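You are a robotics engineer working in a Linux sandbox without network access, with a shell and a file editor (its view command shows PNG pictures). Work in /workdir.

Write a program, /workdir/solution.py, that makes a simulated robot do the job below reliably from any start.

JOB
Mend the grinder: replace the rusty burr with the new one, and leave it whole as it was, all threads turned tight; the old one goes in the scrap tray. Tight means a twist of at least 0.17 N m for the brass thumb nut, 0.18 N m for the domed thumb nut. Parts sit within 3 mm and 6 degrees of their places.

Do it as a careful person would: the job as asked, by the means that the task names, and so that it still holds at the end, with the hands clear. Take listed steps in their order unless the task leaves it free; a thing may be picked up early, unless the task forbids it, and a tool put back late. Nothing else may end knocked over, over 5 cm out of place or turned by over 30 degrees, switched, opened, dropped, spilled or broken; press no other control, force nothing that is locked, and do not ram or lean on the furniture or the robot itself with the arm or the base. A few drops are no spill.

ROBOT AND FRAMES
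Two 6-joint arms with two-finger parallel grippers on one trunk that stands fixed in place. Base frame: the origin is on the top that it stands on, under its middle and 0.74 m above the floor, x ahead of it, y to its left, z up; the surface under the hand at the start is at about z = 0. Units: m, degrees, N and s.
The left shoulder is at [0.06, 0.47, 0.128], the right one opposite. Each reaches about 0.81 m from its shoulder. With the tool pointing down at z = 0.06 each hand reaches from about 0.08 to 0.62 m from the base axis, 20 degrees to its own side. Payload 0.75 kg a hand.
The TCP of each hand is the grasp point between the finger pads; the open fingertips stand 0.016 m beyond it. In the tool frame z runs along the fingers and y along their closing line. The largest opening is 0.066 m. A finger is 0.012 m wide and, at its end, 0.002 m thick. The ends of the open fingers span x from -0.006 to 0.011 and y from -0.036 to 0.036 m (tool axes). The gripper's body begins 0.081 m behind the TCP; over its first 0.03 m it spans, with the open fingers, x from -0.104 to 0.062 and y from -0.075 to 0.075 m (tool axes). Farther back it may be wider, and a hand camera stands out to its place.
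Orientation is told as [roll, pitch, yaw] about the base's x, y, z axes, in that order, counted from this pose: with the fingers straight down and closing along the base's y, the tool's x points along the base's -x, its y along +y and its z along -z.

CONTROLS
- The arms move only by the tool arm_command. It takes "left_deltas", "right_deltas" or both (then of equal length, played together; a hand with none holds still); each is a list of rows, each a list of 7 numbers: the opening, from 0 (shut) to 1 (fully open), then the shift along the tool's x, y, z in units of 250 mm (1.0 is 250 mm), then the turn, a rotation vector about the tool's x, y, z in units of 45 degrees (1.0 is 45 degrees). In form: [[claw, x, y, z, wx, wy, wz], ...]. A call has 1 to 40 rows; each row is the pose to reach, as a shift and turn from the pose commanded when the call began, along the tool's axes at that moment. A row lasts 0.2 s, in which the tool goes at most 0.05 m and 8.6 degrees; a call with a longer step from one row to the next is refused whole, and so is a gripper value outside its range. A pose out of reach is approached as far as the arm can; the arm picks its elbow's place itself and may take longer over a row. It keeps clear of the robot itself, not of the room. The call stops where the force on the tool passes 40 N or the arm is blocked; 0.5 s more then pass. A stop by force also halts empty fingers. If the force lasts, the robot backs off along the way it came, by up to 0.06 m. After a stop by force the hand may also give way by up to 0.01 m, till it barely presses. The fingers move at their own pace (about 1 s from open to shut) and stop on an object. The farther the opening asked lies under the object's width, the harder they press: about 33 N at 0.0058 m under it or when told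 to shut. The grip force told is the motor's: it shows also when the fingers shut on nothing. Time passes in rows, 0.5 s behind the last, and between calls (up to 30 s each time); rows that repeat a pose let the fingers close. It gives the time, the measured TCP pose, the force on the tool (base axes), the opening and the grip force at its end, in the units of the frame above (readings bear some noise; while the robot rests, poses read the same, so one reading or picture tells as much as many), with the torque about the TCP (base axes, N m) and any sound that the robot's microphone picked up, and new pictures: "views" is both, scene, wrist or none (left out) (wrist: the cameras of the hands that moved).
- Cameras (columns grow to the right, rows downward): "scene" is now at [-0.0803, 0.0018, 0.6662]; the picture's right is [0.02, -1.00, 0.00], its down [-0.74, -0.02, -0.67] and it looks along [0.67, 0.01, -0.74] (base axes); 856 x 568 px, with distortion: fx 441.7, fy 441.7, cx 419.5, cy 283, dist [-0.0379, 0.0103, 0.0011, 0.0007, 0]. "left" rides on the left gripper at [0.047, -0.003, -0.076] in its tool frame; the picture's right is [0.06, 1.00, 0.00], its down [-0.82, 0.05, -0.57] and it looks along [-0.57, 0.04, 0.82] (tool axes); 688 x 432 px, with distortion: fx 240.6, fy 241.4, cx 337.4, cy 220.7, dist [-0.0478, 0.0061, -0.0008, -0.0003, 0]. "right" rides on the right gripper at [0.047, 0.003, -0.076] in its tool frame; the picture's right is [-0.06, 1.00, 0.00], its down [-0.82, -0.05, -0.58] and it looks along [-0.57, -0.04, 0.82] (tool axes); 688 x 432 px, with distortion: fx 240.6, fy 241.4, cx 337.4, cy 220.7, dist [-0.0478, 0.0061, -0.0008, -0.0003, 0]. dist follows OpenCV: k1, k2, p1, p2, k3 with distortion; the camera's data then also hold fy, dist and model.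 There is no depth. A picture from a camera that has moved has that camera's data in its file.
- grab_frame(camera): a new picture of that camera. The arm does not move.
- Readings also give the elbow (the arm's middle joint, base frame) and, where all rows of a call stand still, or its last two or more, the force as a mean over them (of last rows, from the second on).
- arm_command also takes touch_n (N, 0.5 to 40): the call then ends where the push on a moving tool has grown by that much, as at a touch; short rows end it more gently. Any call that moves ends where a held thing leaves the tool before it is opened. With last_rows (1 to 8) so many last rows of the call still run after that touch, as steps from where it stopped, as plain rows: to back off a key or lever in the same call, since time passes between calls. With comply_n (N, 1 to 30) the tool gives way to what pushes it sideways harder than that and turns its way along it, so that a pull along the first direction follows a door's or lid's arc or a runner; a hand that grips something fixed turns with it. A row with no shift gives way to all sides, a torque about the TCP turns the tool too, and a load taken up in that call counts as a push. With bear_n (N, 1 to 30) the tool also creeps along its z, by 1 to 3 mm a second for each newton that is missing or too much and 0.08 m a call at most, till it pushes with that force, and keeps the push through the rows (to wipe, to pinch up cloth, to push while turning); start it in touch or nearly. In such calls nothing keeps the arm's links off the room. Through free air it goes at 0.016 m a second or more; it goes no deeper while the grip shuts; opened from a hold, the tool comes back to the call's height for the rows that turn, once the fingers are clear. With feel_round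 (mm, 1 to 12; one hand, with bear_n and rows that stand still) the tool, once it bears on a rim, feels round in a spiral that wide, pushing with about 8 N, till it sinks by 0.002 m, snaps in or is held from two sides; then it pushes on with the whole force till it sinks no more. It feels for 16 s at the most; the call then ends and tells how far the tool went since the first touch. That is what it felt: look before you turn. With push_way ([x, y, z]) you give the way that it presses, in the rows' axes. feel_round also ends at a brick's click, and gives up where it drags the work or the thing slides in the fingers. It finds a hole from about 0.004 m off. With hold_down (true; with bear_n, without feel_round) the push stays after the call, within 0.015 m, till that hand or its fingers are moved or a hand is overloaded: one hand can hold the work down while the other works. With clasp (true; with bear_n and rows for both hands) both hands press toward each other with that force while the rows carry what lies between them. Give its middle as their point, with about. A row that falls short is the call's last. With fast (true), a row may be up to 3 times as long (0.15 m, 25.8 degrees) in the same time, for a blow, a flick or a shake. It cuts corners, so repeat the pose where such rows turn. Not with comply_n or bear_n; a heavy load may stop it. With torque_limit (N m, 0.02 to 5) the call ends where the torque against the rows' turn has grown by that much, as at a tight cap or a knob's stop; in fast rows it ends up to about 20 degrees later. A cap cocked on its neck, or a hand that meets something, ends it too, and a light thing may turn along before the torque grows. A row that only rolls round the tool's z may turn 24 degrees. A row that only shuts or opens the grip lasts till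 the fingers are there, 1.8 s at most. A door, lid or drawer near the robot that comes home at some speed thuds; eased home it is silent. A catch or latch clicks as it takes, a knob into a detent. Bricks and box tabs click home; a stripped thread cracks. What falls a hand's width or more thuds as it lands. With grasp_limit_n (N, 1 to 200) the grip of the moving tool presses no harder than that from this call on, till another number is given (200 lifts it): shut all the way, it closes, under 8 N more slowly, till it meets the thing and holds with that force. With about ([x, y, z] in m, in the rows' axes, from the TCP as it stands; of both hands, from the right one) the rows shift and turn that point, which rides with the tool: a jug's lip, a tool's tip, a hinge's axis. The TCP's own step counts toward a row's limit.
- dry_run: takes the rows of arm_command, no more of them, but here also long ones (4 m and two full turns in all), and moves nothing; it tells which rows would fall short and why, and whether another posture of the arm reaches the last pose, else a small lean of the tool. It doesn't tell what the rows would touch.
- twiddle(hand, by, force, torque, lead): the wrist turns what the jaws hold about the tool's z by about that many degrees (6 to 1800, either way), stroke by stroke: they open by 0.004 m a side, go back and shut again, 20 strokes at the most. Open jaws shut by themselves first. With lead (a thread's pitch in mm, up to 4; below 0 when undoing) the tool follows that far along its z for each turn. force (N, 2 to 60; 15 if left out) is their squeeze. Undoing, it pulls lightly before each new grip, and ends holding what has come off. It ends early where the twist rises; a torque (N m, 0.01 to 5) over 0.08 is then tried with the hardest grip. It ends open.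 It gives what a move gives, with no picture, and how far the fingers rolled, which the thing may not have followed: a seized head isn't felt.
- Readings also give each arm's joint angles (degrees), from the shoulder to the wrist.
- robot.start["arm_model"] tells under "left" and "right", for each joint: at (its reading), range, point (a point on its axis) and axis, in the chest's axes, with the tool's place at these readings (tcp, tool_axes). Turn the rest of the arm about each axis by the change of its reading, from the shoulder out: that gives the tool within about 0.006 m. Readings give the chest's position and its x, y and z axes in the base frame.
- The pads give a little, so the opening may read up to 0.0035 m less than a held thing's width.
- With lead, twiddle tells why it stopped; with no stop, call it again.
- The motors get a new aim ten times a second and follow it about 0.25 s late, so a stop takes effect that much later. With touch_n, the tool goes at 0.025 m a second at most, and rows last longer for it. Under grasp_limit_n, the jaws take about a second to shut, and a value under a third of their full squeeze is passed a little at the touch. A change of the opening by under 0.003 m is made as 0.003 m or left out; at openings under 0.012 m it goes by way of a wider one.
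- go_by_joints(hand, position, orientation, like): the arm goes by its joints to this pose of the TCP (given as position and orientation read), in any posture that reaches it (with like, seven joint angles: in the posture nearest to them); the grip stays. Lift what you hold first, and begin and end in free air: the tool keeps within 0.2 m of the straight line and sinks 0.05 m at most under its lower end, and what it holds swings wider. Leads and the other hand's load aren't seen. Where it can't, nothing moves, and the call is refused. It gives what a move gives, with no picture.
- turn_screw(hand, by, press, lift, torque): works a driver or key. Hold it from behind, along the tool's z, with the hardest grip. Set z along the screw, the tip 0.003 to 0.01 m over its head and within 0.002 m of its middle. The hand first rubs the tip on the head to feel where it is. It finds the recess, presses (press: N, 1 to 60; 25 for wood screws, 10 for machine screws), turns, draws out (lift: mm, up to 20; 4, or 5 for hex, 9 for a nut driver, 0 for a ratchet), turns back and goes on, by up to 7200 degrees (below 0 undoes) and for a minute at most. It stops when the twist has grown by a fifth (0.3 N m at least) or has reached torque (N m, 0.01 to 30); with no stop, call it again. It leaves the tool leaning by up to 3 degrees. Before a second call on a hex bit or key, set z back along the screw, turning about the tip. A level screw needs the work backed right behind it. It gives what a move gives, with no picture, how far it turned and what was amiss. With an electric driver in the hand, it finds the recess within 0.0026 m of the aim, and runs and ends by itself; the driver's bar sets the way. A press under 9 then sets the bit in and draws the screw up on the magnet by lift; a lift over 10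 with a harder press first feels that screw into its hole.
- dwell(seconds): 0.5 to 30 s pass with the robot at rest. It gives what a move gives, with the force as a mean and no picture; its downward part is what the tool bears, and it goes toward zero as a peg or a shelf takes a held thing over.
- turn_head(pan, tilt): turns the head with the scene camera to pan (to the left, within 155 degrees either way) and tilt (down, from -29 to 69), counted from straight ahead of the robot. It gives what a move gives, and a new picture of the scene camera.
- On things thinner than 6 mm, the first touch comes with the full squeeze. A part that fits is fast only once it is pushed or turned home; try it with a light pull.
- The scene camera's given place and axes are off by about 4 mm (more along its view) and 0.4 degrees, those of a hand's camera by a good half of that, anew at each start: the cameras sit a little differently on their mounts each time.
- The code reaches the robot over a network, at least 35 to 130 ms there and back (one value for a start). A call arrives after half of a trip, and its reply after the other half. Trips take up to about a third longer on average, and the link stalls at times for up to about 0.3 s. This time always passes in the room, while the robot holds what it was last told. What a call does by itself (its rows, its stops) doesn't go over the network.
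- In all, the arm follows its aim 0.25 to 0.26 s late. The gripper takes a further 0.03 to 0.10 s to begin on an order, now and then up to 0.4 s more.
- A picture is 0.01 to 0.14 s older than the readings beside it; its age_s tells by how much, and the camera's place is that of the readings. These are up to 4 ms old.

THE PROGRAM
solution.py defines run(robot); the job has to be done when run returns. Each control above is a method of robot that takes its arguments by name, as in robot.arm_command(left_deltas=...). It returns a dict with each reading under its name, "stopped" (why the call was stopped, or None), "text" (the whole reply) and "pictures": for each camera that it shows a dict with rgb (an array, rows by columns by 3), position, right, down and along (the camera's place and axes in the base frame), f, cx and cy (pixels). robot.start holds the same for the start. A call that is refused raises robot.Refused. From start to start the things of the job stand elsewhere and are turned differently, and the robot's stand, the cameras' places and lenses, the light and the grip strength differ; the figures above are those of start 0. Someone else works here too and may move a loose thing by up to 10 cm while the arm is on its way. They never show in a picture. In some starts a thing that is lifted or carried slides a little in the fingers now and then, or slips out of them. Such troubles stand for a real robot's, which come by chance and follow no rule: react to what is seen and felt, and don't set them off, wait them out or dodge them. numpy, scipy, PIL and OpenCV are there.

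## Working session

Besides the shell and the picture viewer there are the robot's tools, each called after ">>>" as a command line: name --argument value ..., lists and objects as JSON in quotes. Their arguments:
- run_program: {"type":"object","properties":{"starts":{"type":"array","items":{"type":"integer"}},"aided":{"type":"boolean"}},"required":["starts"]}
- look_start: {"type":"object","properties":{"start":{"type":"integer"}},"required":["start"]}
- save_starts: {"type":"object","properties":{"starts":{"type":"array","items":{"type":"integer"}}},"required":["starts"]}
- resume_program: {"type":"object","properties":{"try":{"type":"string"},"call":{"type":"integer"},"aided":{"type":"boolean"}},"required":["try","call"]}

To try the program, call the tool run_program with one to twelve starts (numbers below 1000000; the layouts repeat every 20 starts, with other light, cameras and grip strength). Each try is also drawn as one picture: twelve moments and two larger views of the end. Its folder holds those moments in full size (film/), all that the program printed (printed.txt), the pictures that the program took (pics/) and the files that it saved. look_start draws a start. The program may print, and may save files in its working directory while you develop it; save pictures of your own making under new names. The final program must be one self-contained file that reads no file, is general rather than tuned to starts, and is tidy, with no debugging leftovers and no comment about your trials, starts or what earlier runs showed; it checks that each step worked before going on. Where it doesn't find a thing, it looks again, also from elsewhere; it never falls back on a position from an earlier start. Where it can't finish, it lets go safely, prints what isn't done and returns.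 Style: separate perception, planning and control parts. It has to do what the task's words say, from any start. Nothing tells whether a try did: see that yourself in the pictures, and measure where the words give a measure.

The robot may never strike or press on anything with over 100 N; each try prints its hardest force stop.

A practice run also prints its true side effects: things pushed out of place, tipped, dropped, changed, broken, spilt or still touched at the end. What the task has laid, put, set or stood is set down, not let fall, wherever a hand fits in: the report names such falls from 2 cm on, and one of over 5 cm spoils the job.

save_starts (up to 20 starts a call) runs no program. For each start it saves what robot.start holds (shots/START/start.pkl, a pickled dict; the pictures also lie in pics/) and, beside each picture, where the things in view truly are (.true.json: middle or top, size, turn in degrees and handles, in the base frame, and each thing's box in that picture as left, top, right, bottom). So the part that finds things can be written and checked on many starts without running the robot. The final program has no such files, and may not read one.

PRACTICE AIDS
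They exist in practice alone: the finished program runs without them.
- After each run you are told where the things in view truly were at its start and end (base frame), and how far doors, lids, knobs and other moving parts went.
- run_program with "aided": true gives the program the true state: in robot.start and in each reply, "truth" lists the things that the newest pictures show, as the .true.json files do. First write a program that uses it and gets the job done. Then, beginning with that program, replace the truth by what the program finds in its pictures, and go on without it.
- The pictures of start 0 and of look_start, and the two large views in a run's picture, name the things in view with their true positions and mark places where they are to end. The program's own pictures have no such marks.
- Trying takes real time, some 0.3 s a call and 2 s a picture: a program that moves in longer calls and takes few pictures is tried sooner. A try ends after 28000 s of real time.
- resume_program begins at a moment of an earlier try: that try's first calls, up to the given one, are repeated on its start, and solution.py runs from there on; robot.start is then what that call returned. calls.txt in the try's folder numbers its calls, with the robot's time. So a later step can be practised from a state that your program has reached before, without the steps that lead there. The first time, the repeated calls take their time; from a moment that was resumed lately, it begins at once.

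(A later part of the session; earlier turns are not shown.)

```bash
cd /workdir/dev; cat p0_head.py p1_shapes.py p1b_parts.py
```

```text
"""Mend a coffee grinder: strip it, swap the rusty burr for the new one, and build it up again.

Lengths are in metres and angles in degrees unless a name says otherwise; poses are 4 x 4 matrices.
"""
from contextlib import suppress
from dataclasses import dataclass, replace
from functools import cached_property, lru_cache
from itertools import chain, product

import cv2
import numpy as np
from scipy.ndimage import maximum_filter1d
from scipy.spatial import ConvexHull, cKDTree
from scipy.spatial.transform import Rotation

# ======================================================================================
# Geometry
# ======================================================================================

UP = np.array([0.0, 0.0, 1.0])
TOOL_DOWN = np.diag([-1.0, 1.0, -1.0])
FULL_OPENING = 0.066


class Trouble(Exception):
    """A step did not work; it may be tried again after a fresh look."""


class Lost(Trouble):
    """A thing is not where it should be: in the hand, or at its last known place."""


class Impasse(Exception):
    """The job cannot be finished."""


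def turn(rotvec):
    return cv2.Rodrigues(np.radians(np.asarray(rotvec, float)))[0]


def turn_of(matrix):
    return Rotation.from_matrix(matrix[:3, :3]).as_rotvec(degrees=True)


def pose(position=(0, 0, 0), axes=None):
    result = np.eye(4)
    result[:3, 3] = position
    if axes is not None:
        result[:3, :3] = axes
    return result


def upright(x, y, z, yaw=0.0):
    return pose((x, y, z), turn([0, 0, yaw]))


def shifted(frame, shift):
    return pose(frame[:3, 3] + shift, frame[:3, :3])


def inverse(frame):
    return pose(-frame[:3, :3].T @ frame[:3, 3], frame[:3, :3].T)


def carry(frame, points):
    return np.asarray(points, float) @ frame[:3, :3].T + frame[:3, 3]


def nudged(frame, step):
    """The frame shifted by step[:3] and turned about its origin by step[3:], both in outer axes."""
    return pose(frame[:3, 3] + step[:3], turn(step[3:]) @ frame[:3, :3])


def pivot(point, rotvec):
    """The motion that turns about a point."""
    axes = turn(rotvec)
    return pose(point - axes @ point, axes)


def difference(frame, origin):
    """The step that nudges origin onto frame."""
    return np.r_[frame[:3, 3] - origin[:3, 3], turn_of(frame[:3, :3] @ origin[:3, :3].T)]


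def between(start, end, pace, turn_pace=5.0):
    """Evenly spaced poses on the straight way from start to end, without the first."""
    step = difference(end, start)
    count = int(max(1, np.ceil(max(np.linalg.norm(step[:3]) / pace, np.linalg.norm(step[3:]) / turn_pace))))
    return [nudged(start, step * i / count) for i in range(1, count + 1)]


def distance_across(points, point):
    """Distance as seen from above."""
    return np.linalg.norm(np.asarray(points)[..., :2] - point[:2], axis=-1)


def nearest_axes(matrix):
    u, _, v = np.linalg.svd(np.asarray(matrix, float))
    return u @ v


def yaw_of(frame):
    return np.degrees(np.arctan2(frame[1, 0] - frame[0, 1], frame[0, 0] + frame[1, 1]))


def tilt_of(frame):
    return np.degrees(np.arccos(np.clip(frame[2, 2], -1, 1)))


def levelled(frame):
    return upright(*frame[:3, 3], yaw_of(frame))


def wrap(angle, period=360.0):
    return (angle + period / 2) % period - period / 2


def tool_axes(yaw, lean=0.0):
    """Fingers down, turned by yaw, then leaned about their closing line toward the camera's side."""
    return turn([0, 0, yaw]) @ turn([0, -lean, 0]) @ TOOL_DOWN


def spread(shift, angle):
    """Covariance of a step from its standard deviations, each one number or three."""
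    return np.diag(np.r_[np.broadcast_to(shift, 3), np.broadcast_to(angle, 3)] ** 2)


# ======================================================================================
# Shapes
# ======================================================================================
# An outline is an array of samples: point, tangent, polarity. It runs anticlockwise round what it
# bounds; the polarity is 1 where the outside is brighter, -1 where it is darker, and 0 for either.

def segment(a, b, count, polarity=0):
    a, b = np.asarray(a, float), np.asarray(b, float)
    along = (np.arange(count)[:, None] + 0.5) / count
    return np.c_[a + along * (b - a), np.tile((b - a) / np.linalg.norm(b - a), (count, 1)), np.full(count, polarity)]


def circle(radius, z, count, polarity=0, x=0.0, y=0.0):
    angle = np.linspace(0, 2 * np.pi, count, endpoint=False)
    cos, sin, zero = np.cos(angle), np.sin(angle), np.zeros(count)
    return np.c_[x + radius * cos, y + radius * sin, zero + z, -sin, cos, zero, zero + polarity]


def rectangle(half_x, half_y, z, count, polarity=0, rounding=0.0):
    x, y = half_x - rounding, half_y - rounding
    sides = (((x, half_y), (-x, half_y)), ((-half_x, y), (-half_x, -y)), ((-x, -half_y), (x, -half_y)),
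             ((half_x, -y), (half_x, y)))
    return np.vstack([segment((*a, z), (*b, z), count, polarity) for a, b in sides])


def placed(frame, outline):
    return np.c_[carry(frame, outline[:, :3]), outline[:, 3:6] @ frame[:3, :3].T, outline[:, 6:]]


class Lump:
    """A convex solid; count is the number of samples that its silhouette gives to an outline."""

    def __init__(self, corners, count=0, polarity=0):
        hull = ConvexHull(corners)
        self.corners, self.count, self.polarity = hull.points[hull.vertices], count, polarity
        self.planes = np.unique(hull.equations.round(6) + 0.0, axis=0)
        self.faces = hull.points[hull.simplices]

    def surface(self, spacing):
        """Points that cover the faces."""
        points = []
        for face in self.faces:
            count = int(np.ceil(np.linalg.norm(face - np.roll(face, 1, 0), axis=1).max() / spacing))
            i, j = np.triu_indices(count + 1)
            points.append(np.c_[i, j - i, count - j] @ face / count)
        return np.vstack(points)

    def silhouette(self, eye):
        ahead = self.corners.mean(0) - eye
        ahead /= np.linalg.norm(ahead)
        across = np.cross(ahead, np.eye(3)[np.argmin(np.abs(ahead))])
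        rays = self.corners - eye
        flat = rays @ np.array([np.cross(ahead, across), across]).T / np.maximum(rays @ ahead, 1e-3)[:, None]
        ring = cv2.convexHull((1000 * flat).astype(np.float32), returnPoints=False).ravel()
        ring = np.r_[ring, ring[0]]
        way = np.r_[0, np.cumsum(np.linalg.norm(np.diff(flat[ring], axis=0), axis=1))]
        stops = (np.arange(self.count) + 0.5) / self.count * way[-1]
        side = np.searchsorted(way, stops) - 1
        a, b = self.corners[ring[side]], self.corners[ring[side + 1]]
        points = a + ((stops - way[side]) / (way[side + 1] - way[side]))[:, None] * (b - a)
        return np.c_[points, (b - a) / np.linalg.norm(b - a, axis=1)[:, None], np.full(self.count, self.polarity)]


def block(xs, ys, zs, count=0, polarity=0):
    """A box from its spans; a single number stands for the span from minus to plus that."""
    xs, ys = (span if np.ndim(span) else (-span, span) for span in (xs, ys))
    return Lump([(x, y, z) for x in xs for y in ys for z in zs], count, polarity)


def lathe(profile, count=0, polarity=0, x=0.0, y=0.0, sides=24):
    """A round solid from (radius, z) pairs."""
    swell = 1 + (np.pi / sides) ** 2 / 3
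    return Lump(np.vstack([circle(radius * swell, z, sides, 0, x, y)[:, :3] for radius, z in profile]), count, polarity)


def wall(section, pieces):
    """A hollow round solid as wedges, from the (radius, z) corners of its section."""
    rings = np.array([circle(radius, z, pieces)[:, :3] for radius, z in section])
    return [Lump(np.vstack([rings[:, i - 1], rings[:, i]])) for i in range(pieces)]


class Shape:
    """Solid lumps that hide things and stand in the way; sharp edges, and skins that only give a silhouette."""

    def __init__(self, lumps, edges=(), skins=()):
        self.lumps, self.edges = lumps, list(edges)
        self.skins = [lump for lump in (*lumps, *skins) if lump.count]
        self.planes = np.vstack([lump.planes for lump in lumps]).astype(np.float32)
        self.firsts = np.cumsum([0] + [len(lump.planes) for lump in lumps[:-1]])
        self.corners = np.vstack([lump.corners for lump in lumps])
        self.middle = (self.corners.min(0) + self.corners.max(0)) / 2
        self.radius = np.linalg.norm(self.corners - self.middle, axis=1).max()

    @cached_property
    def cloud(self):
        """Points that cover the solids."""
        spacing = max(0.004, self.radius / 30)
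        points = np.vstack([lump.surface(spacing) for lump in self.lumps])
        return points[np.unique(np.round(points / spacing), axis=0, return_index=True)[1]]

    def outline(self, eye):
        edges = np.vstack(self.edges + [skin.silhouette(eye) for skin in self.skins])
        return edges[~self.hides(eye, edges[:, :3], -0.0004)]

    def _heights(self, points):
        return self.planes[:, :3] @ np.atleast_2d(points).astype(np.float32).T + self.planes[:, 3:]

    def hides(self, eye, points, margin=0.0005):
        """Which points the solids, grown by margin, hide from the eye."""
        rays = points - eye
        nearest = np.clip(rays @ (self.middle - eye) / (rays * rays).sum(1), 0, 1)
        hidden = np.linalg.norm(eye + nearest[:, None] * rays - self.middle, axis=1) < self.radius + 0.002
        if hidden.any():
            a, b = self._heights(points[hidden]) - margin, self._heights(eye) - margin
            crossing = a / np.where(a == b, 1e-9, a - b)
            enter = np.maximum.reduceat(np.where(a > 0, np.where(b > 0, 2, crossing), 0), self.firsts)
            leave = np.minimum.reduceat(np.where((a <= 0) & (b > 0), crossing, 1), self.firsts)
            hidden[hidden] = (enter < leave).any(0)
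        return hidden

    def clearance(self, points):
        """How far the points are outside the solids, at the least."""
        gaps = np.linalg.norm(points - self.middle, axis=1) - self.radius
        near = gaps < 0.05
        if near.any():
            gaps[near] = np.maximum.reduceat(self._heights(points[near]), self.firsts).min(0)
        return gaps


class Group:
    """Several (shape, pose) pairs that are fitted as one rigid body."""

    def __init__(self, members):
        self.members = members

    def outline(self, eye):
        pieces = []
        for index, (shape, frame) in enumerate(self.members):
            edges = placed(frame, shape.outline(carry(inverse(frame), eye)))
            pieces.append(edges[~hidden_by(self.members[:index] + self.members[index + 1:], eye, edges[:, :3], -0.0002)])
        return np.vstack(pieces)


def hidden_by(members, eye, points, margin=0.0005):
    hidden = np.zeros(len(points), bool)
    for shape, frame in members:
        back = inverse(frame)
        hidden |= shape.hides(carry(back, eye), carry(back, points), margin)
    return hidden


class Fingers:
    """The outline of both fingers as the hand's camera sees them, in the tool frame."""

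    def __init__(self, width):
        self.lines, self.hulls = [], []
        for side in (1, -1):
            y = side * width / 2
            front, back = np.array([0.0080, y, 0.01535]), np.array([-0.00164, y, 0.01535])
            inner = np.array([-0.0160, y + side * 0.0040, -0.024])
            outer = np.array([0.0141, y + side * 0.0146, -0.014])
            corner = front + [0, side * 0.0025, 0]
            for a, b, count in ((back + 0.04 * (inner - back), back + 1.4 * (inner - back), 30),
                                (front + 0.15 * (back - front), back + 0.15 * (front - back), 10),
                                (corner + 1.3 * (outer - corner), corner + 0.05 * (outer - corner), 30)):
                self.lines.append(segment(a, b, count, 1) if side > 0 else segment(b, a, count, 1))
            tip = [(x, y, 0.016) for x in (0.008, -0.002) for y in (0, 0.0025)]
            tip += [(x, y, -0.040) for x in (0.019, -0.022) for y in (0.0045, 0.025)]
            root = [(x, y, z) for x in (0.027, -0.028) for y in (0.005, 0.032) for z in (-0.036, -0.056)]
            self.hulls += [(np.array(lump) + [0, width / 2, 0]) * [1, side, 1] for lump in (tip, root)]

    def outline(self, eye):
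        return np.vstack(self.lines)


# Each part's frame lies at the middle of its underside; the body's x points away from its drawer.
STUDS = ((-0.057, 0.057), (0.057, -0.057))
BODY = Shape(
    [block(0.0798, 0.0798, (0.001, 0.012), 100, 1), block(0.068, 0.068, (0.012, 0.081)),
     block(0.0738, 0.0738, (0.0814, 0.0849), 140, 1), block((-0.072, -0.068), 0.044, (0.013, 0.053)),
     block((-0.089, -0.072), 0.008, (0.025, 0.041)), lathe([(0.005, 0.085), (0.005, 0.139)], 16, sides=12),
     lathe([(0.004, 0.139), (0.003, 0.160)], sides=8), *wall([(0.025, 0.085), (0.030, 0.085), (0.028, 0.0952),
                                                             (0.026, 0.0952)], 8),
     *[lathe([(0.003, 0.085), (0.003, 0.0995)], 0, 0, x, y, 8) for x, y in STUDS]],
    [circle(0.025, 0.0956, 40, 1), circle(0.028, 0.0956, 40, -1), *[circle(0.002, 0.1, 8, -1, x, y) for x, y in STUDS]])
SEATED_HOPPER = Shape(
    [lathe([(0.011, 0.040), (0.011, 0.054)], sides=12), block(0.0055, 0.044, (0.041, 0.0465)),
     *wall([(0.031, 0.004), (0.035, 0.004), (0.047, 0.040), (0.047, 0.048), (0.045, 0.048)], 12),
     *[block(span, 0.069, (0, 0.0038)) for span in ((-0.069, -0.03), (0.03, 0.069))],
     *[block(0.03, span, (0, 0.0038)) for span in ((-0.069, -0.03), (0.03, 0.069))]],
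    [circle(0.0434, 0.0484, 70, 1), circle(0.011, 0.054, 16),
     *[segment((i * 0.0057, j * 0.013, 0.0465), (i * 0.0057, j * 0.04, 0.0465), 8) for i in (1, -1) for j in (1, -1)]])
HOPPER = Shape(
    SEATED_HOPPER.lumps,
    [*SEATED_HOPPER.edges, circle(0.0062, 0.054, 12, 1), *[circle(0.004, 0.0039, 10, 0, x, y) for x, y in STUDS]],
    [block(0.069, 0.069, (0.0003, 0.0037), 110, 1)])
BRASS_NUT = Shape(
    [lathe([(0.0131, 0.0053), (0.0131, 0.016)], 44), lathe([(0.0083, 0), (0.0083, 0.0053)], 16, sides=12)],
    [circle(0.0130, 0.016, 20), circle(0.0037, 0.016, 8, 1), circle(0.0130, 0.0053, 16), circle(0.0083, 0, 20),
     circle(0.0037, 0, 8, -1)])
DOMED_NUT = Shape(
    [lathe([(0.014, 0.005), (0.014, 0.0145), (0.0105, 0.0172), (0.006, 0.0192), (0.001, 0.020)], 56),
     lathe([(0.009, 0), (0.009, 0.005)], 20, sides=12)],
    [circle(0.014, 0.0144, 24), circle(0.014, 0.005, 20), circle(0.009, 0, 20), circle(0.0037, 0, 16, -1)])
CRANK = Shape(
    [block(0.0092, 0.0092, (0, 0.012), 20), block(0.007, (-0.089, -0.009), (0, 0.004), 50),
     lathe([(0.007, 0.006), (0.0122, 0.014), (0.0122, 0.0316), (0.008, 0.036)], 36, y=-0.0832)],
    [rectangle(0.004, 0.004, 0.012, 4, 1), rectangle(0.0092, 0.0092, 0.012, 6)])
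BURR = Shape(
    [lathe([(0.0116, 0.022), (0.0116, 0.035)], 24), lathe([(0.0198, 0), (0.0198, 0.002), (0.012, 0.022)], 24)],
    [circle(0.0116, 0.035, 32), circle(0.0063, 0.035, 20, 1), circle(0.0063, 0, 16, -1)])
BOARD = Shape([block(0.16, 0.36, (-0.012, 0))], [rectangle(0.16, 0.36, 0, 40, -1)])
TRAY = Shape(
    [block(0.053, 0.043, (0, 0.003)),
     *[block(0.054, span, (0, 0.021)) for span in ((-0.044, -0.0425), (0.0425, 0.044))],
     *[block(span, 0.044, (0, 0.021)) for span in ((-0.054, -0.0525), (0.0525, 0.054))]],
    [rectangle(0.055, 0.045, 0.022, 12, -1, 0.007), rectangle(0.052, 0.042, 0.022, 12, 1, 0.007),
     rectangle(0.0505, 0.0405, 0.006, 12, -1, 0.007)])
BOARD_TOP, TRAY_FLOOR = 0.012, 0.004
# Room kept free behind the board, where the leaflet stands, and round the robot's mast and feet.
BACKDROP = Shape([Lump([(x, y, z) for x, z in ((0.19, 0), (0.23, 0.27), (0.24, 0)) for y in (-0.36, 0.36)])])
MAST = Shape([block((-0.08, 0.05), 0.04, (0, 0.4))])
FOOT = Shape([lathe([(0.11, 0), (0.11, 0.02), (0.07, 0.12)], sides=10)])


@dataclass(frozen=True, eq=False)
class Kind:
    """What is known of a sort of part."""
    shape: Shape
    tip: float              # height of the fingertips over its underside when it is gripped
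    girth: float            # its width between the pads
    gate: float = 0.0       # height over its seat at which its bore meets the shaft or stud
    clear: float = 0.025    # height over its seat from which it can move sideways
    thread: float = 0.0     # length of its thread
    yaws: tuple = ()        # the ways to grip it, if it is not round
    weight: float = 0.0     # in newtons, if it is heavy enough to be felt
    falls: tuple = ()       # turns about its y after which it can also lie
    handles: tuple = ()     # points by which it is gripped then

    @property
    def opening(self):
        return self.girth + FINGER_ROOM

    @cached_property
    def rests(self):
        """The poses in which it can lie on a level top, with its middle over the origin."""
        rests = []
        for fall in (0, *self.falls):
            yaws = range(0, 360, 8) if self.yaws else range(0, 360, 20) if fall % 180 else [0]
            rests += [self.resting(turn([0, 0, yaw]) @ turn([0, fall, 0])) for yaw in yaws]
        return rests

    def resting(self, axes):
        return pose(-np.r_[(axes @ self.shape.middle)[:2], (self.shape.corners @ axes[2]).min()], axes)


PITCH = 0.001
FINGER_ROOM = 0.011
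KNOB = (0.0, -0.0832, 0.022)
DOMED_KIND = Kind(DOMED_NUT, tip=0.003, girth=0.026, gate=0.009, clear=0.022, thread=0.0065,
                  falls=(90, 180), handles=((0, 0, 0.010),))
BRASS_KIND = Kind(BRASS_NUT, tip=0.003, girth=0.0235, gate=0.011, clear=0.023, thread=0.0063,
                  falls=(90, 180), handles=((0, 0, 0.0105),))
CRANK_KIND = Kind(CRANK, tip=0.0035, girth=0.0177, gate=0.021, clear=0.036, yaws=(90, -90),
                  falls=(80, -80, 180), handles=(KNOB, (0, 0, 0.006)))
HOPPER_KIND = Kind(HOPPER, tip=0.036, girth=0.0201, gate=0.035, clear=0.088, yaws=(90, -90), weight=5.0)
BURR_KIND = Kind(BURR, tip=0.0235, girth=0.0212, gate=0.075, clear=0.087,
                 falls=(107, 180), handles=((0, 0, 0.029), (0, 0, 0.017), (0, 0, 0.003)))
KNOB_KIND = Kind(CRANK, tip=0.017, girth=0.024)
CRANK_SAG = pose((0, 0, 0.001), turn([10, 0, 0]))       # how the crank hangs on its square without the nut
```

```bash
cd /workdir/dev; cat p2_fit.py p2b_world.py
```

```text
# ======================================================================================
# Perception: pictures and outline fitting
# ======================================================================================

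GAMMA = 2.2


class View:
    """A picture with its camera; frame is the camera's pose (right, down, along)."""

    def __init__(self, picture):
        self.rgb = np.asarray(picture["rgb"])
        self.image = cv2.GaussianBlur(self.rgb.astype(np.float32) ** GAMMA, (0, 0), 0.6) ** (1 / GAMMA)
        axes = nearest_axes(np.array([picture["right"], picture["down"], picture["along"]]).T)
        self.frame = pose(picture["position"], axes)
        self.focal = np.array([picture["f"], picture.get("fy", picture["f"])], float)
        self.centre = np.array([picture["cx"], picture["cy"]], float)
        self.dist = np.array(picture.get("dist", np.zeros(5)), float)
        self.covered = np.zeros(self.rgb.shape[:2], bool)

    @property
    def eye(self):
        return self.frame[:3, 3]

    def project(self, points):
        local = (np.asarray(points, float) - self.eye) @ self.frame[:3, :3]
        depth = np.maximum(local[..., 2], 1e-4)
        x, y = local[..., 0] / depth, local[..., 1] / depth
        rr = np.minimum(x * x + y * y, 5.0)
        k1, k2, p1, p2, k3 = self.dist
        gain = 1 + rr * (k1 + rr * (k2 + rr * k3))
        bent = np.stack([x * gain + 2 * p1 * x * y + p2 * (rr + 2 * x * x),
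                         y * gain + p1 * (rr + 2 * y * y) + 2 * p2 * x * y], -1)
        return np.clip(bent * self.focal + self.centre, -3e4, 3e4)

    def rays(self, pixels):
        matrix = np.array([[self.focal[0], 0, self.centre[0]], [0, self.focal[1], self.centre[1]], [0, 0, 1]])
        flat = cv2.undistortPoints(np.asarray(pixels, float).reshape(-1, 1, 2), matrix, self.dist).reshape(-1, 2)
        return np.c_[flat, np.ones(len(flat))] @ self.frame[:3, :3].T

    def on_level(self, pixels, z):
        rays = self.rays(pixels)
        return self.eye + rays * ((z - self.eye[2]) / rays[:, 2])[:, None]

    def sees(self, pixels, border=4):
        height, width = self.covered.shape
        u, v = pixels[..., 0], pixels[..., 1]
        inside = (u > border) & (u < width - 1 - border) & (v > border) & (v < height - 1 - border)
        return inside & ~self.covered[np.clip(v.astype(int), 0, height - 1), np.clip(u.astype(int), 0, width - 1)]

    def sample(self, pixels):
        pixels = pixels.astype(np.float32)
        return cv2.remap(self.image, pixels[..., 0], pixels[..., 1], cv2.INTER_CUBIC,
                         borderMode=cv2.BORDER_REPLICATE)


def visible(view, points, obstacles=()):
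    """Which points lie in the picture, with neither the fingers nor a (shape, pose) of obstacles before them."""
    seen = view.sees(view.project(points)) & ((points - view.eye) @ view.frame[:3, 2] > 0.02)
    return seen & ~hidden_by(obstacles, view.eye, points)


def outline_in(view, shape, frame, obstacles):
    outline = placed(frame, shape.outline(carry(inverse(frame), view.eye)))
    return outline[visible(view, outline[:, :3], obstacles)]


class Scan:
    """What a picture shows across the samples of an outline, up to reach pixels to either side.

    slope tells how far each sample moves across for a step of the shape about its origin.
    """

    FAINT, CLEAR = 5, 25

    def __init__(self, view, outline, origin, reach):
        points, tangents, polarity = outline[:, :3], outline[:, 3:6], outline[:, 6]
        pixels = view.project(points)
        motion = np.stack([view.project(points + probe) - pixels for probe in 1e-5 * np.eye(3)], 2) / 1e-5
        along = (motion @ tangents[..., None])[..., 0]
        along /= np.linalg.norm(along, axis=1)[:, None] + 1e-12
        normal = np.c_[-along[:, 1], along[:, 0]]
        slope = (normal[:, None] @ motion)[:, 0]
        self.slope = np.c_[slope, np.radians(np.cross(points - origin, slope))]
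        self.pixels, self.normal = pixels, normal
        self.reach, self.pitch = reach, 0.25 if reach <= 3 else 0.5
        span = int(round(1 / self.pitch))
        offsets = np.arange(-reach - 1.5, reach + 1.5 + self.pitch / 2, self.pitch)
        across = pixels[:, None] + offsets[None, :, None] * normal[:, None]
        profile = np.abs(sum(view.sample(across + side * along[:, None]) for side in (-1, 0, 1))) / 3
        change, light = (values[:, span:] - values[:, :-span] for values in (profile, profile ** GAMMA))
        self.offsets = (offsets[span:] + offsets[:-span]) / 2
        self.strength = np.where(change.sum(2) * polarity[:, None] < 0, 0, np.linalg.norm(change, axis=2))
        self.light = np.linalg.norm(light, axis=2) * (self.strength > 0)

    def strongest(self):
        """The offset of the strongest edge at each sample, and how clear it is, from 0 to 1."""
        offsets, reach = self.offsets, self.reach
        best = np.argmax(self.strength * (1 - 0.3 * np.abs(offsets) / reach) * (np.abs(offsets) < reach + 0.6), 1)
        light = self.light * (np.abs(offsets - offsets[best][:, None]) < 1.9)
        weight = np.clip(light - 0.6 * light.max(1, keepdims=True), 0, None)
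        offset = (weight * offsets).sum(1) / (weight.sum(1) + 1e-9)
        strength = self.strength[np.arange(len(best)), best]
        return offset, (strength > self.FAINT) * (np.abs(offset) < reach) * strength / (strength + self.CLEAR)

    def evidence(self):
        """How much clear edge the outline lies on, less a little for all that it claims; doubled lines count once."""
        offset, clarity = self.strongest()
        apart = self.pixels[:, None] - self.pixels
        crowd = (np.abs((apart * self.normal[:, None]).sum(2)) < 1.5) & (np.linalg.norm(apart, axis=2) < 6)
        return ((clarity * np.exp(-offset ** 2 / 2) - 0.12) / crowd.sum(1)).sum()

    @cached_property
    def _nearest(self):
        peaks = (self.strength > self.FAINT) & (self.strength >= maximum_filter1d(self.strength, 5, axis=1))
        edges = np.where(peaks, self.offsets, 1e3)
        return np.take_along_axis(edges, np.abs(edges[:, None] - self.offsets[:, None]).argmin(2), 1)

    def nearest(self, offsets):
        """The edges, however faint, that lie nearest to rows of offsets."""
        index = np.clip(np.round((offsets - self.offsets[0]) / self.pitch), 0, len(self.offsets) - 1).astype(int)
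        return self._nearest[np.arange(len(self.slope)), index]


@dataclass
class Match:
    """The result of an outline fit."""
    frame: np.ndarray
    covariance: np.ndarray
    share: float = 0.0      # of the outline's samples that lie on an edge,
    count: int = 0          # their number, and
    clarity: float = 0.0    # how clear these edges are

    def worth(self):
        return self.share * self.count * self.clarity


@dataclass
class Fit:
    """Moves a shape from its expected pose, held by a prior covariance, till its outline lies on edges."""
    view: View
    shape: Shape
    expected: np.ndarray
    prior: np.ndarray
    obstacles: list = ()

    def scan(self, frame, reach):
        outline = outline_in(self.view, self.shape, frame, self.obstacles)
        return Scan(self.view, outline, frame[:3, 3], reach) if len(outline) >= 8 else None

    def refine(self, frame, reaches):
        """Draws the outline from a first guess onto the strongest edges within ever shorter reaches."""
        stiffness = np.linalg.inv(self.prior)
        for reach in reaches:
            scan = self.scan(frame, reach)
            if scan is None:
                return Match(frame, self.prior)
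            slope, (edges, clarity) = scan.slope, scan.strongest()
            drift, step = difference(frame, self.expected), np.zeros(6)
            for scale in (reach / 2, reach / 3, reach / 4, reach / 5, reach / 5):
                weight = (clarity > 0) / (1 + ((slope @ step - edges) / scale) ** 2) ** 2 / max(0.6, reach / 2) ** 2
                information = slope.T @ (slope * weight[:, None]) + stiffness
                step = np.linalg.solve(information, slope.T @ (weight * edges) - stiffness @ drift)
            frame = nudged(frame, step)
        agree = (clarity > 0) & (np.abs(slope @ step - edges) < 0.7)
        count = int(agree.sum())
        return Match(frame, np.linalg.inv(information), agree.mean(), count, clarity[agree].sum() / max(count, 1))

    def rivals(self, frame, tries=600, keep=4):
        """Poses near a fit that suit more edges, faint ones too: a strong edge may have lured the outline."""
        scan = self.scan(frame, 10)
        if scan is None:
            return []
        slope, stiffness, drift = scan.slope, np.linalg.inv(self.prior), difference(frame, self.expected)
        squares = (slope[:, :, None] * slope[:, None]).reshape(-1, 36)
        scatter = np.linalg.inv(0.22 * squares.mean(0).reshape(6, 6) + stiffness / 4)
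        steps = np.random.default_rng(0).multivariate_normal(np.zeros(6), scatter, tries)
        for scale in (3, 3, 2, 2, 1.5, 1.5, 1, 1):
            edges = scan.nearest(steps @ slope.T)
            weight = 1 / (1 + ((steps @ slope.T - edges) / scale) ** 2) ** 2 / 0.6 ** 2
            steps = np.linalg.solve((weight @ squares).reshape(-1, 6, 6) + stiffness,
                                    ((weight * edges) @ slope - stiffness @ drift)[..., None])[..., 0]
        offsets = steps @ slope.T
        scores, best = np.exp(-(offsets - scan.nearest(offsets)) ** 2).sum(1), []
        while len(best) < keep and scores.max() > 0:
            best.append(np.argmax(scores))
            scores[np.abs(offsets - offsets[best[-1]]).max(1) < 2] = 0
        return [nudged(frame, steps[index]) for index in best]

    def search(self, tries, reach=10):
        """Fits from many first guesses drawn from the prior, and gives the fit that agrees best."""
        draws = np.random.default_rng(0).multivariate_normal(np.zeros(6), self.prior, tries)
        draws[0] = 0
        stages = [stage for stage in (10, 10, 7, 5, 3, 2) if stage <= reach]
        best = max((self.refine(nudged(self.expected, draw), stages) for draw in draws), key=Match.worth)
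        best = self.refine(best.frame, (2, 1.5))
        for _ in range(2):
            rivals = self.rivals(best.frame) if best.share < 0.88 else []
            rival = max((self.refine(frame, (1.5, 1.5)) for frame in rivals), key=Match.worth, default=best)
            if rival.worth() < 1.05 * best.worth():
                break
            best = rival
        return best


def edge_maps(view, tolerance):
    """How strong an edge lies near each pixel, less the clutter round it: 16 maps by the way to the
    brighter side, then 16 for either side."""
    gx, gy = (cv2.Sobel(view.image, cv2.CV_32F, *order, scale=1 / 8) for order in ((1, 0), (0, 1)))
    whole = np.sqrt((gx * gx + gy * gy).sum(2)) + 1e-3
    floor = 2 + 2 * np.median(whole)
    kernel = cv2.getStructuringElement(cv2.MORPH_ELLIPSE, (2 * tolerance + 1,) * 2)
    maps = np.zeros((32, *whole.shape), np.float32)
    for index in range(8):
        change = gx * np.float32(np.cos(index * np.pi / 8)) + gy * np.float32(np.sin(index * np.pi / 8))
        strength = (np.linalg.norm(change, axis=2) / whole) ** 8 * whole ** 2 / (whole ** 2 + floor ** 2)
        brighter = change.sum(2) > 0
        for slots, layer in (([index], strength * brighter), ([index + 8], strength * ~brighter),
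                             ([index + 16, index + 24], strength)):
            layer = cv2.dilate(layer, kernel)
            maps[slots] = layer - 0.5 * cv2.blur(layer, (10 * tolerance + 1,) * 2)
    return maps


def detect(view, shape, rests, spots, pitch, obstacles=(), keep=8, tile=0.08, apart=40):
    """Tries a shape in each resting pose at each spot; gives the best distinct poses with their scores."""
    spots = spots[view.sees(view.project(spots), -20) & ((spots - view.eye) @ view.frame[:3, 2] > 0.04)]
    if not len(spots):
        return []
    distance = np.percentile(np.linalg.norm(spots - view.eye, axis=1), 20)
    maps = edge_maps(view, int(np.clip(round(0.5 * pitch * view.focal[0] / distance), 1, 6)))
    height, width = view.covered.shape
    scores = np.zeros((len(spots), len(rests)))
    tiles = np.unique(np.floor(spots / tile), axis=0, return_inverse=True)[1].ravel()
    for members in (np.flatnonzero(tiles == label) for label in range(tiles.max() + 1)):
        centre = spots[members].mean(0)
        for index, rest in enumerate(rests):
            outline = placed(rest, shape.outline(carry(inverse(rest), view.eye - centre)))
            outline = outline[::max(1, len(outline) // 50)]
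            along = view.project(centre + outline[:, :3] + 1e-4 * outline[:, 3:6]) - view.project(centre + outline[:, :3])
            way = np.round(np.arctan2(along[:, 0], -along[:, 1]) * 8 / np.pi).astype(int)
            layer = np.where(outline[:, 6] == 0, 16 + way % 16, (way + 8 * (outline[:, 6] < 0)) % 16)
            pixels = view.project(spots[members, None] + outline[:, :3]) + 0.5
            seen = view.sees(pixels)
            u, v = np.clip(pixels[..., 0], 0, width - 1).astype(int), np.clip(pixels[..., 1], 0, height - 1).astype(int)
            scores[members, index] = (maps[layer, v, u] * seen).sum(1) / np.maximum(seen.sum(1), 0.75 * len(outline))
    scores[hidden_by(obstacles, view.eye, spots + [0, 0, 0.008])] = 0
    found = []
    while len(found) < keep and scores.max() > 0:
        spot, index = np.unravel_index(np.argmax(scores), scores.shape)
        found.append((scores[spot, index], shifted(rests[index], spots[spot])))
        alike = [np.linalg.norm(difference(rest, rests[index])[3:]) < apart for rest in rests]
        scores[np.ix_(np.linalg.norm(spots - spots[spot], axis=1) < 0.015, alike)] = 0
    return found


# ======================================================================================
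# Perception: the things on the bench
# ======================================================================================

RAISED = 0.07      # what rests higher than this is on the grinder


@dataclass(eq=False)
class Thing:
    """A part of the grinder."""
    name: str
    kind: Kind
    seat: np.ndarray            # its pose in the body's frame when the grinder is whole
    frame: np.ndarray = None    # None while it is in a hand or lost
    last: np.ndarray = None     # its pose when it got lost
    seated: bool = False        # it is on its shaft or stud
    placed: bool = False        # it is as the job wants it in the end
    buried: bool = False        # it is taken to have fallen into the hopper

    @property
    def fallen(self):
        return bool(self.kind.falls) and tilt_of(self.frame) > 30

    @property
    def raised(self):
        return self.frame[2, 3] > RAISED

    def lose(self, last):
        self.last, self.frame, self.seated, self.placed = last, None, False, False


def lattice(xs, ys, pitch, z=0.0):
    x, y = np.meshgrid(np.arange(*xs, pitch), np.arange(*ys, pitch))
    return np.c_[x.ravel(), y.ravel(), np.full(x.size, z)]


< truncated lines 293-305 >
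... in shoulders]
        self.dome = Thing("domed nut", DOMED_KIND, upright(0, 0, 0.151))
        self.crank = Thing("crank", CRANK_KIND, upright(0, 0, 0.139))
        self.nuts = [Thing(f"{place} brass nut", BRASS_KIND, upright(x, y, 0.089))
                     for place, (x, y) in zip(("front", "rear"), STUDS)]
        self.hopper = Thing("hopper", HOPPER_KIND, upright(0, 0, 0.085))
        self.old_burr = Thing("rusty burr", BURR_KIND, upright(0, 0, 0.085))
        self.new_burr = Thing("new burr", BURR_KIND, upright(0, 0, 0.085))
        self.stack = [self.dome, self.crank, *self.nuts, self.hopper]
        self.things = [*self.stack, self.old_burr, self.new_burr]
        for thing in self.things[:-1]:
            thing.frame, thing.seated, thing.placed = thing.seat, True, thing in self.stack

    def move_body(self, frame):
        for thing in self.things:
            if thing.seated:
                thing.frame = frame @ inverse(self.body) @ thing.frame
        self.body = frame

    def take_in(self, view):
        """Learns from a picture of the bench where the grinder and its board are; tells whether both were seen."""
        body = find_grinder(view, self)
        if body is None:
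            return False
        if self.board is not None:
            body = upright(*body[:3, 3], yaw_of(self.body) + wrap(yaw_of(body) - yaw_of(self.body), 90))
        self.move_body(body)
        board = find_board(view, self)
        self.board = self.board if board is None else board
        return self.board is not None

    def seat(self, thing):
        return self.body @ thing.seat

    def shape_of(self, thing):
        return SEATED_HOPPER if thing is self.hopper and thing.seated else thing.kind.shape

    def grinder(self, *skip):
        """The body and what sits on it, as (shape, pose) pairs."""
        return [(BODY, self.body)] + [(self.shape_of(thing), thing.frame) for thing in self.things
                                      if thing.seated and thing not in skip]

    def solids(self, *skip):
        """Everything that stands on the bench."""
        loose = [(thing.kind.shape, thing.frame) for thing in self.things
                 if not thing.seated and thing.frame is not None and thing not in skip]
        return self.grinder(*skip) + loose + ([] if self.tray is None else [(TRAY, self.tray)])

    def loose_near(self, thing, within):
        """The loose parts that come close to a part, itself first."""
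        tree = cKDTree(carry(thing.frame, thing.kind.shape.cloud))
        gaps = {other: tree.query(carry(other.frame, other.kind.shape.cloud))[0].min() - (other is thing)
                for other in self.things if other.frame is not None and not other.seated and not other.placed}
        return sorted((other for other in gaps if gaps[other] < within), key=gaps.get)

    def cloud(self, *skip):
        members = self.solids(*skip) + self.fixtures + [(BACKDROP, self.board)]
        return np.vstack([carry(frame, shape.cloud) for shape, frame in members])

    def on_board(self, points, inset=0.0):
        local = carry(inverse(self.board), points)
        return (np.abs(local[..., :2]) < BOARD.corners[:, :2].max(0) - inset).all(-1)

    def in_tray(self, thing):
        middle = carry(inverse(self.tray) @ thing.frame, thing.kind.shape.middle)
        return bool((np.abs(middle) < [0.045, 0.035, 0.035]).all())

    def may_hide(self, thing):
        """Whether a part that is nowhere to be seen may have fallen into the hopper."""
        return self.hopper.seated and thing.last is not None and distance_across(thing.last[:3, 3], self.body[:3, 3]) < 0.09

    def level(self, points, inset=0.0):
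        """Height of the board or the bench under the points."""
        return np.where(self.on_board(points, inset), BOARD_TOP, 0.0)

    def floor_spots(self, pitch, near=None, within=None):
        """Places where a loose thing may rest."""
        spots = lattice(*self.BENCH, pitch)
        if near is not None:
            spots = spots[distance_across(spots, near) < within]
        spots[:, 2] = self.level(spots)
        free = carry(inverse(self.board), spots)[:, 0] < 0.2
        for shape, frame in self.fixtures + [(BODY, self.body)]:
            free &= shape.clearance(carry(inverse(frame), spots + [0, 0, 0.005])) > 0.004
        return spots[free]

    def hiding_spots(self, thing, pitch, near, within):
        """Places where a lost part may rest: also on top of the grinder, but not where another part is."""
        levels = [(0.072, 0.087), (0.04, 0.097)]
        if self.hopper.seated:
            levels += [(0.036, 0.11), (0.06, 0.124), (0.06, 0.136)]
        top = carry(self.body, np.vstack([lattice((-half, half), (-half, half), pitch, z) for half, z in levels]))
        spots = np.vstack([self.floor_spots(pitch, near, within), top[distance_across(top, near) < within]])
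        others = [carry(other.frame, other.kind.shape.cloud) for other in self.things
                  if other.frame is not None and other not in (thing, self.hopper)]
        return spots[cKDTree(np.vstack(others)).query(spots + 0.01 * UP)[0] > 0.008] if others else spots


def best_of(view, shape, guesses, prior, obstacles=(), reaches=(5, 3, 2, 1.5)):
    """Refines what detect gave, and ranks it by score and fit together."""
    matches = [(score, Fit(view, shape, frame, prior, obstacles).refine(frame, reaches)) for score, frame in guesses]
    return sorted(((score + 0.5 * match.share, match) for score, match in matches), key=lambda pair: -pair[0])


def find_grinder(view, world):
    """The pose of the grinder's body in a picture of the bench, or None."""
    whole = Group([(shape, inverse(world.body) @ frame) for shape, frame in world.grinder()])
    guesses = detect(view, whole, headings(360, 10), lattice((0.12, 0.56), (-0.42, 0.42), 0.012, BOARD_TOP), 0.012,
                     tile=0.22)
    guesses += [(score, frame @ heading) for score, frame in guesses[:1] for heading in headings(360, 90)[1:]]
    prior = spread([0.008, 0.008, 0.0005], [0.1, 0.1, 5])
    matches = [match for _, match in best_of(view, whole, guesses, prior, reaches=(7, 5, 3, 2, 1.5))]
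    best = max(matches, key=Match.worth, default=None)
    if best is None or best.share < 0.33 or best.count < 100:
        return None
    return upright(*best.frame[:2, 3], BOARD_TOP, yaw_of(best.frame))


def find_board(view, world):
    """The pose of the board's top, its x away from the robot, or None."""
    x, y = world.body[:2, 3]
    guesses = detect(view, BOARD, headings(180, 2), lattice((x - 0.12, x + 0.12), (y - 0.3, y + 0.3), 0.012, BOARD_TOP),
                     0.012, tile=2.0)
    ranked = best_of(view, BOARD, guesses, spread([0.01, 0.01, 0.003], [0.4, 0.4, 2]), world.grinder(), (7, 5, 3, 2))
    if not ranked or ranked[0][1].share < 0.4:
        return None
    frame = ranked[0][1].frame
    return upright(*frame[:2, 3], BOARD_TOP, wrap(yaw_of(frame), 180))


def find_tray(view, world):
    """The pose of the scrap tray in a picture of the bench, or None."""
    guesses = detect(view, TRAY, headings(180, 10), world.floor_spots(0.008), 0.008, world.grinder(), tile=0.16)
    prior = spread([0.005, 0.005, 0.003], [0.5, 0.5, 4])
    ranked = best_of(view, TRAY, guesses, prior, world.grinder(), (7, 5, 3, 2, 1.5))
    return next((levelled(match.frame) for merit, match in ranked if merit > 0.7), None)


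def leeway(kind, tilt, spin):
    """Angles by which a part may be turned about its own axes; a round part's spin does not show."""
    return [tilt, tilt, spin if kind.yaws else 0.01]


def resting_guesses(view, world, thing, near, within, apart):
    """Rough poses of a loose part, in any way that it can lie, with their scores."""
    kind = thing.kind
    pitch, rests = 0.007 if kind.yaws else 0.004, kind.rests
    if thing.last is None:
        rests = [rest for rest in rests if tilt_of(rest) < 1]
    elif kind is HOPPER_KIND:
        rests = [rest for rest in rests if abs(wrap(yaw_of(rest) - yaw_of(thing.last))) < 80]
    spots = world.hiding_spots(thing, pitch, near, within)
    return detect(view, kind.shape, rests, spots, pitch, world.solids(thing), apart=apart)


def see_resting(view, world, thing, frame, tries=1):
    tilt = 7 if frame[2, 3] > RAISED else 1 if tilt_of(frame) < 1 else 5
    return see_part(view, thing.kind.shape, frame, 0.0035, leeway(thing.kind, tilt, 7), world.solids(thing), tries)


def part_guesses(view, world, thing, near, within):
    """Fits of a loose part with their merits, the best first."""
    matches = [(score, see_resting(view, world, thing, frame))
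               for score, frame in resting_guesses(view, world, thing, near, within, 360)]
    return sorted(((score + 0.5 * match.share, match) for score, match in matches), key=lambda pair: -pair[0])


def twins(kind, frame):
    """A nut looks much the same end for end."""
    return [frame @ pivot(np.array(point), [0, 180, 0]) for point in kind.handles if kind.thread]


def evidence(view, world, thing, frame):
    outline = outline_in(view, thing.kind.shape, frame, world.solids(thing))
    return Scan(view, outline, frame[:3, 3], 2).evidence() if len(outline) else 0.0


def recognise(views, world, thing, point):
    """The pose of a part that close pictures from several sides show near a point, or None."""
    guesses = [guess for view in views for guess in resting_guesses(view, world, thing, point, 0.035, 25)]
    best, most, present = None, 0.0, False
    for score, guess in guesses + [(0, twin) for _, frame in guesses for twin in twins(thing.kind, frame)]:
        matches = [see_resting(view, world, thing, guess, 5) for view in views]
        proofs = [evidence(view, world, thing, match.frame) for view, match in zip(views, matches)]
        match = matches[np.argmax(proofs)]
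        if match.share > 0.5:
            present |= sum(proofs) > 20 * (1.1 - score - 0.5 * match.share)
            best, most = (match.frame, sum(proofs)) if sum(proofs) > most else (best, most)
    return best if present else None


def find_on_seat(view, world, thing):
    """The pose of a part that a close picture shows anywhere along its shaft or stud, or None."""
    kind, seat = thing.kind, world.seat(thing)
    best = max((see_part(view, kind.shape, shifted(seat, height * UP), [0.001, 0.001, 0.002],
                         leeway(kind, 1 if kind.thread else 5, 5), world.solids(thing), 3)
                for height in np.arange(0, kind.gate + 0.004, 0.004)), key=Match.worth)
    return best.frame if best.share > 0.45 and best.count > 20 and best.frame[2, 3] > seat[2, 3] - 0.003 else None


def camera_mount(view, mount, width):
    """The pose of a hand's camera in the tool frame, put right by where the fingers show in its picture."""
    view.frame = mount
    match = Fit(view, Fingers(width), np.eye(4), spread(0.0025, 0.2)).search(8)
    return inverse(match.frame) @ mount if match.share > 0.5 else None


def see_tool(view, tool, doubt, landmarks, hints, obstacles, tries):
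    """The true pose of the tool, from where the landmarks show in its camera's picture.

    Hints are known less exactly: they only help to tell edges apart that look alike.
    """
    def group(members):
        return Group([(shape, inverse(tool) @ frame) for shape, frame in members])

    rough = Fit(view, group(landmarks + hints), tool, doubt, obstacles).search(tries, 10 if tries > 1 else 7)
    match = Fit(view, group(landmarks), tool, doubt, obstacles + hints).refine(rough.frame, (1.5, 1.5))
    return replace(match, frame=tool @ inverse(match.frame) @ tool)


def see_part(view, shape, expected, shift, angle, obstacles, tries=1):
    """Fits a part near its expected pose; shift and angle say how far off that may be, in the part's axes."""
    axes = np.kron(np.eye(2), expected[:3, :3])
    prior = axes @ spread(shift, angle) @ axes.T
    return Fit(view, shape, expected, prior, obstacles).search(tries, 10 if tries > 4 else 5)


def see_load(view, shape, expected, pads, has_yaw, obstacles):
    """Fits a gripped part near its expected pose; pads is the frame between the finger pads."""
    lever = np.eye(6)
    lever[:3, 3:] = np.radians(np.cross(expected[:3, 3] - pads[:3, 3], np.eye(3)))
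    axes = lever @ np.kron(np.eye(2), pads[:3, :3])
    prior = axes @ spread([0.0015, 0.001, 0.002], [1.2, 2.5, 1.5]) @ axes.T
    if not has_yaw:
        spin = np.r_[0, 0, 0, expected[:3, 2]]
        prior -= 0.999 * np.outer(prior @ spin, prior @ spin) / (spin @ prior @ spin)
    return Fit(view, shape, expected, prior, obstacles).search(2, 5)


class Alignment:
    """A Kalman filter over what the joints of both arms are off by, and over the grinder's x, y and yaw."""

    JOINTS = np.array([1.2, 1.0, 1.0, 2.5, 2.5, 2.5])
    BODY = np.array([0.006, 0.006, 2.5])

    def __init__(self, world, arms):
        self.world, self.arms = world, arms
        self.doubt = np.diag(np.r_[self.JOINTS, self.JOINTS, 0, 0, 0] ** 2)
        self.seen_at = {arm.side: arm.joints for arm in arms}

    def forget_body(self):
        self.doubt[-3:], self.doubt[:, -3:] = 0, 0
        self.doubt += np.diag(np.r_[0.2 * self.JOINTS, 0.2 * self.JOINTS, self.BODY] ** 2)

    def grown(self, arm, shoved):
        """The doubt at a new picture: greater after a long way, and much greater if the grinder was shoved."""
        travel = np.linalg.norm((arm.joints - self.seen_at[arm.side]) * [1, 1, 1, 1, 1, 0.3])
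        drift = self.JOINTS * (0.12 if shoved else min(0.02 + 0.0016 * travel, 0.1))
        drifts = [drift * (other is arm) for other in self.arms] + [self.BODY * (0.55 if shoved else 0.07)]
        return self.doubt + np.diag(np.concatenate(drifts) ** 2)

    def slopes(self, arm):
        """How the tool moves against the grinder for a change of each unknown."""
        tool, jacobian = arm.chain.forward(arm.joints + arm.offsets)
        swing = np.r_[np.radians(np.cross(UP, tool[:3, 3] - self.world.body[:3, 3])), UP]
        return np.column_stack([jacobian * (other is arm) for other in self.arms] + [-np.eye(6)[:, :2], -swing])

    def pose_doubt(self, arm, doubt):
        slopes = self.slopes(arm)
        return slopes @ doubt @ slopes.T + spread(0.00005, 0.02)

    def correct(self, arm, match, doubt):
        """Takes up the pose of a tool that a picture of the grinder gave."""
        slopes, seen = self.slopes(arm), inverse(self.world.body) @ match.frame
        gain = doubt @ slopes.T @ np.linalg.inv(self.pose_doubt(arm, doubt))
        for _ in range(3):
            change = gain @ difference(self.world.body @ seen, arm.pose)
            for other, step in zip(self.arms, change[:-3].reshape(-1, 6)):
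                other.offsets = other.offsets + step
            self.world.move_body(nudged(self.world.body, np.r_[change[-3:-1], 0, 0, 0, change[-1]]))
        self.doubt = doubt - gain @ slopes @ doubt + gain @ match.covariance @ gain.T
        self.doubt = (self.doubt + self.doubt.T) / 2
        self.seen_at[arm.side] = arm.joints
```

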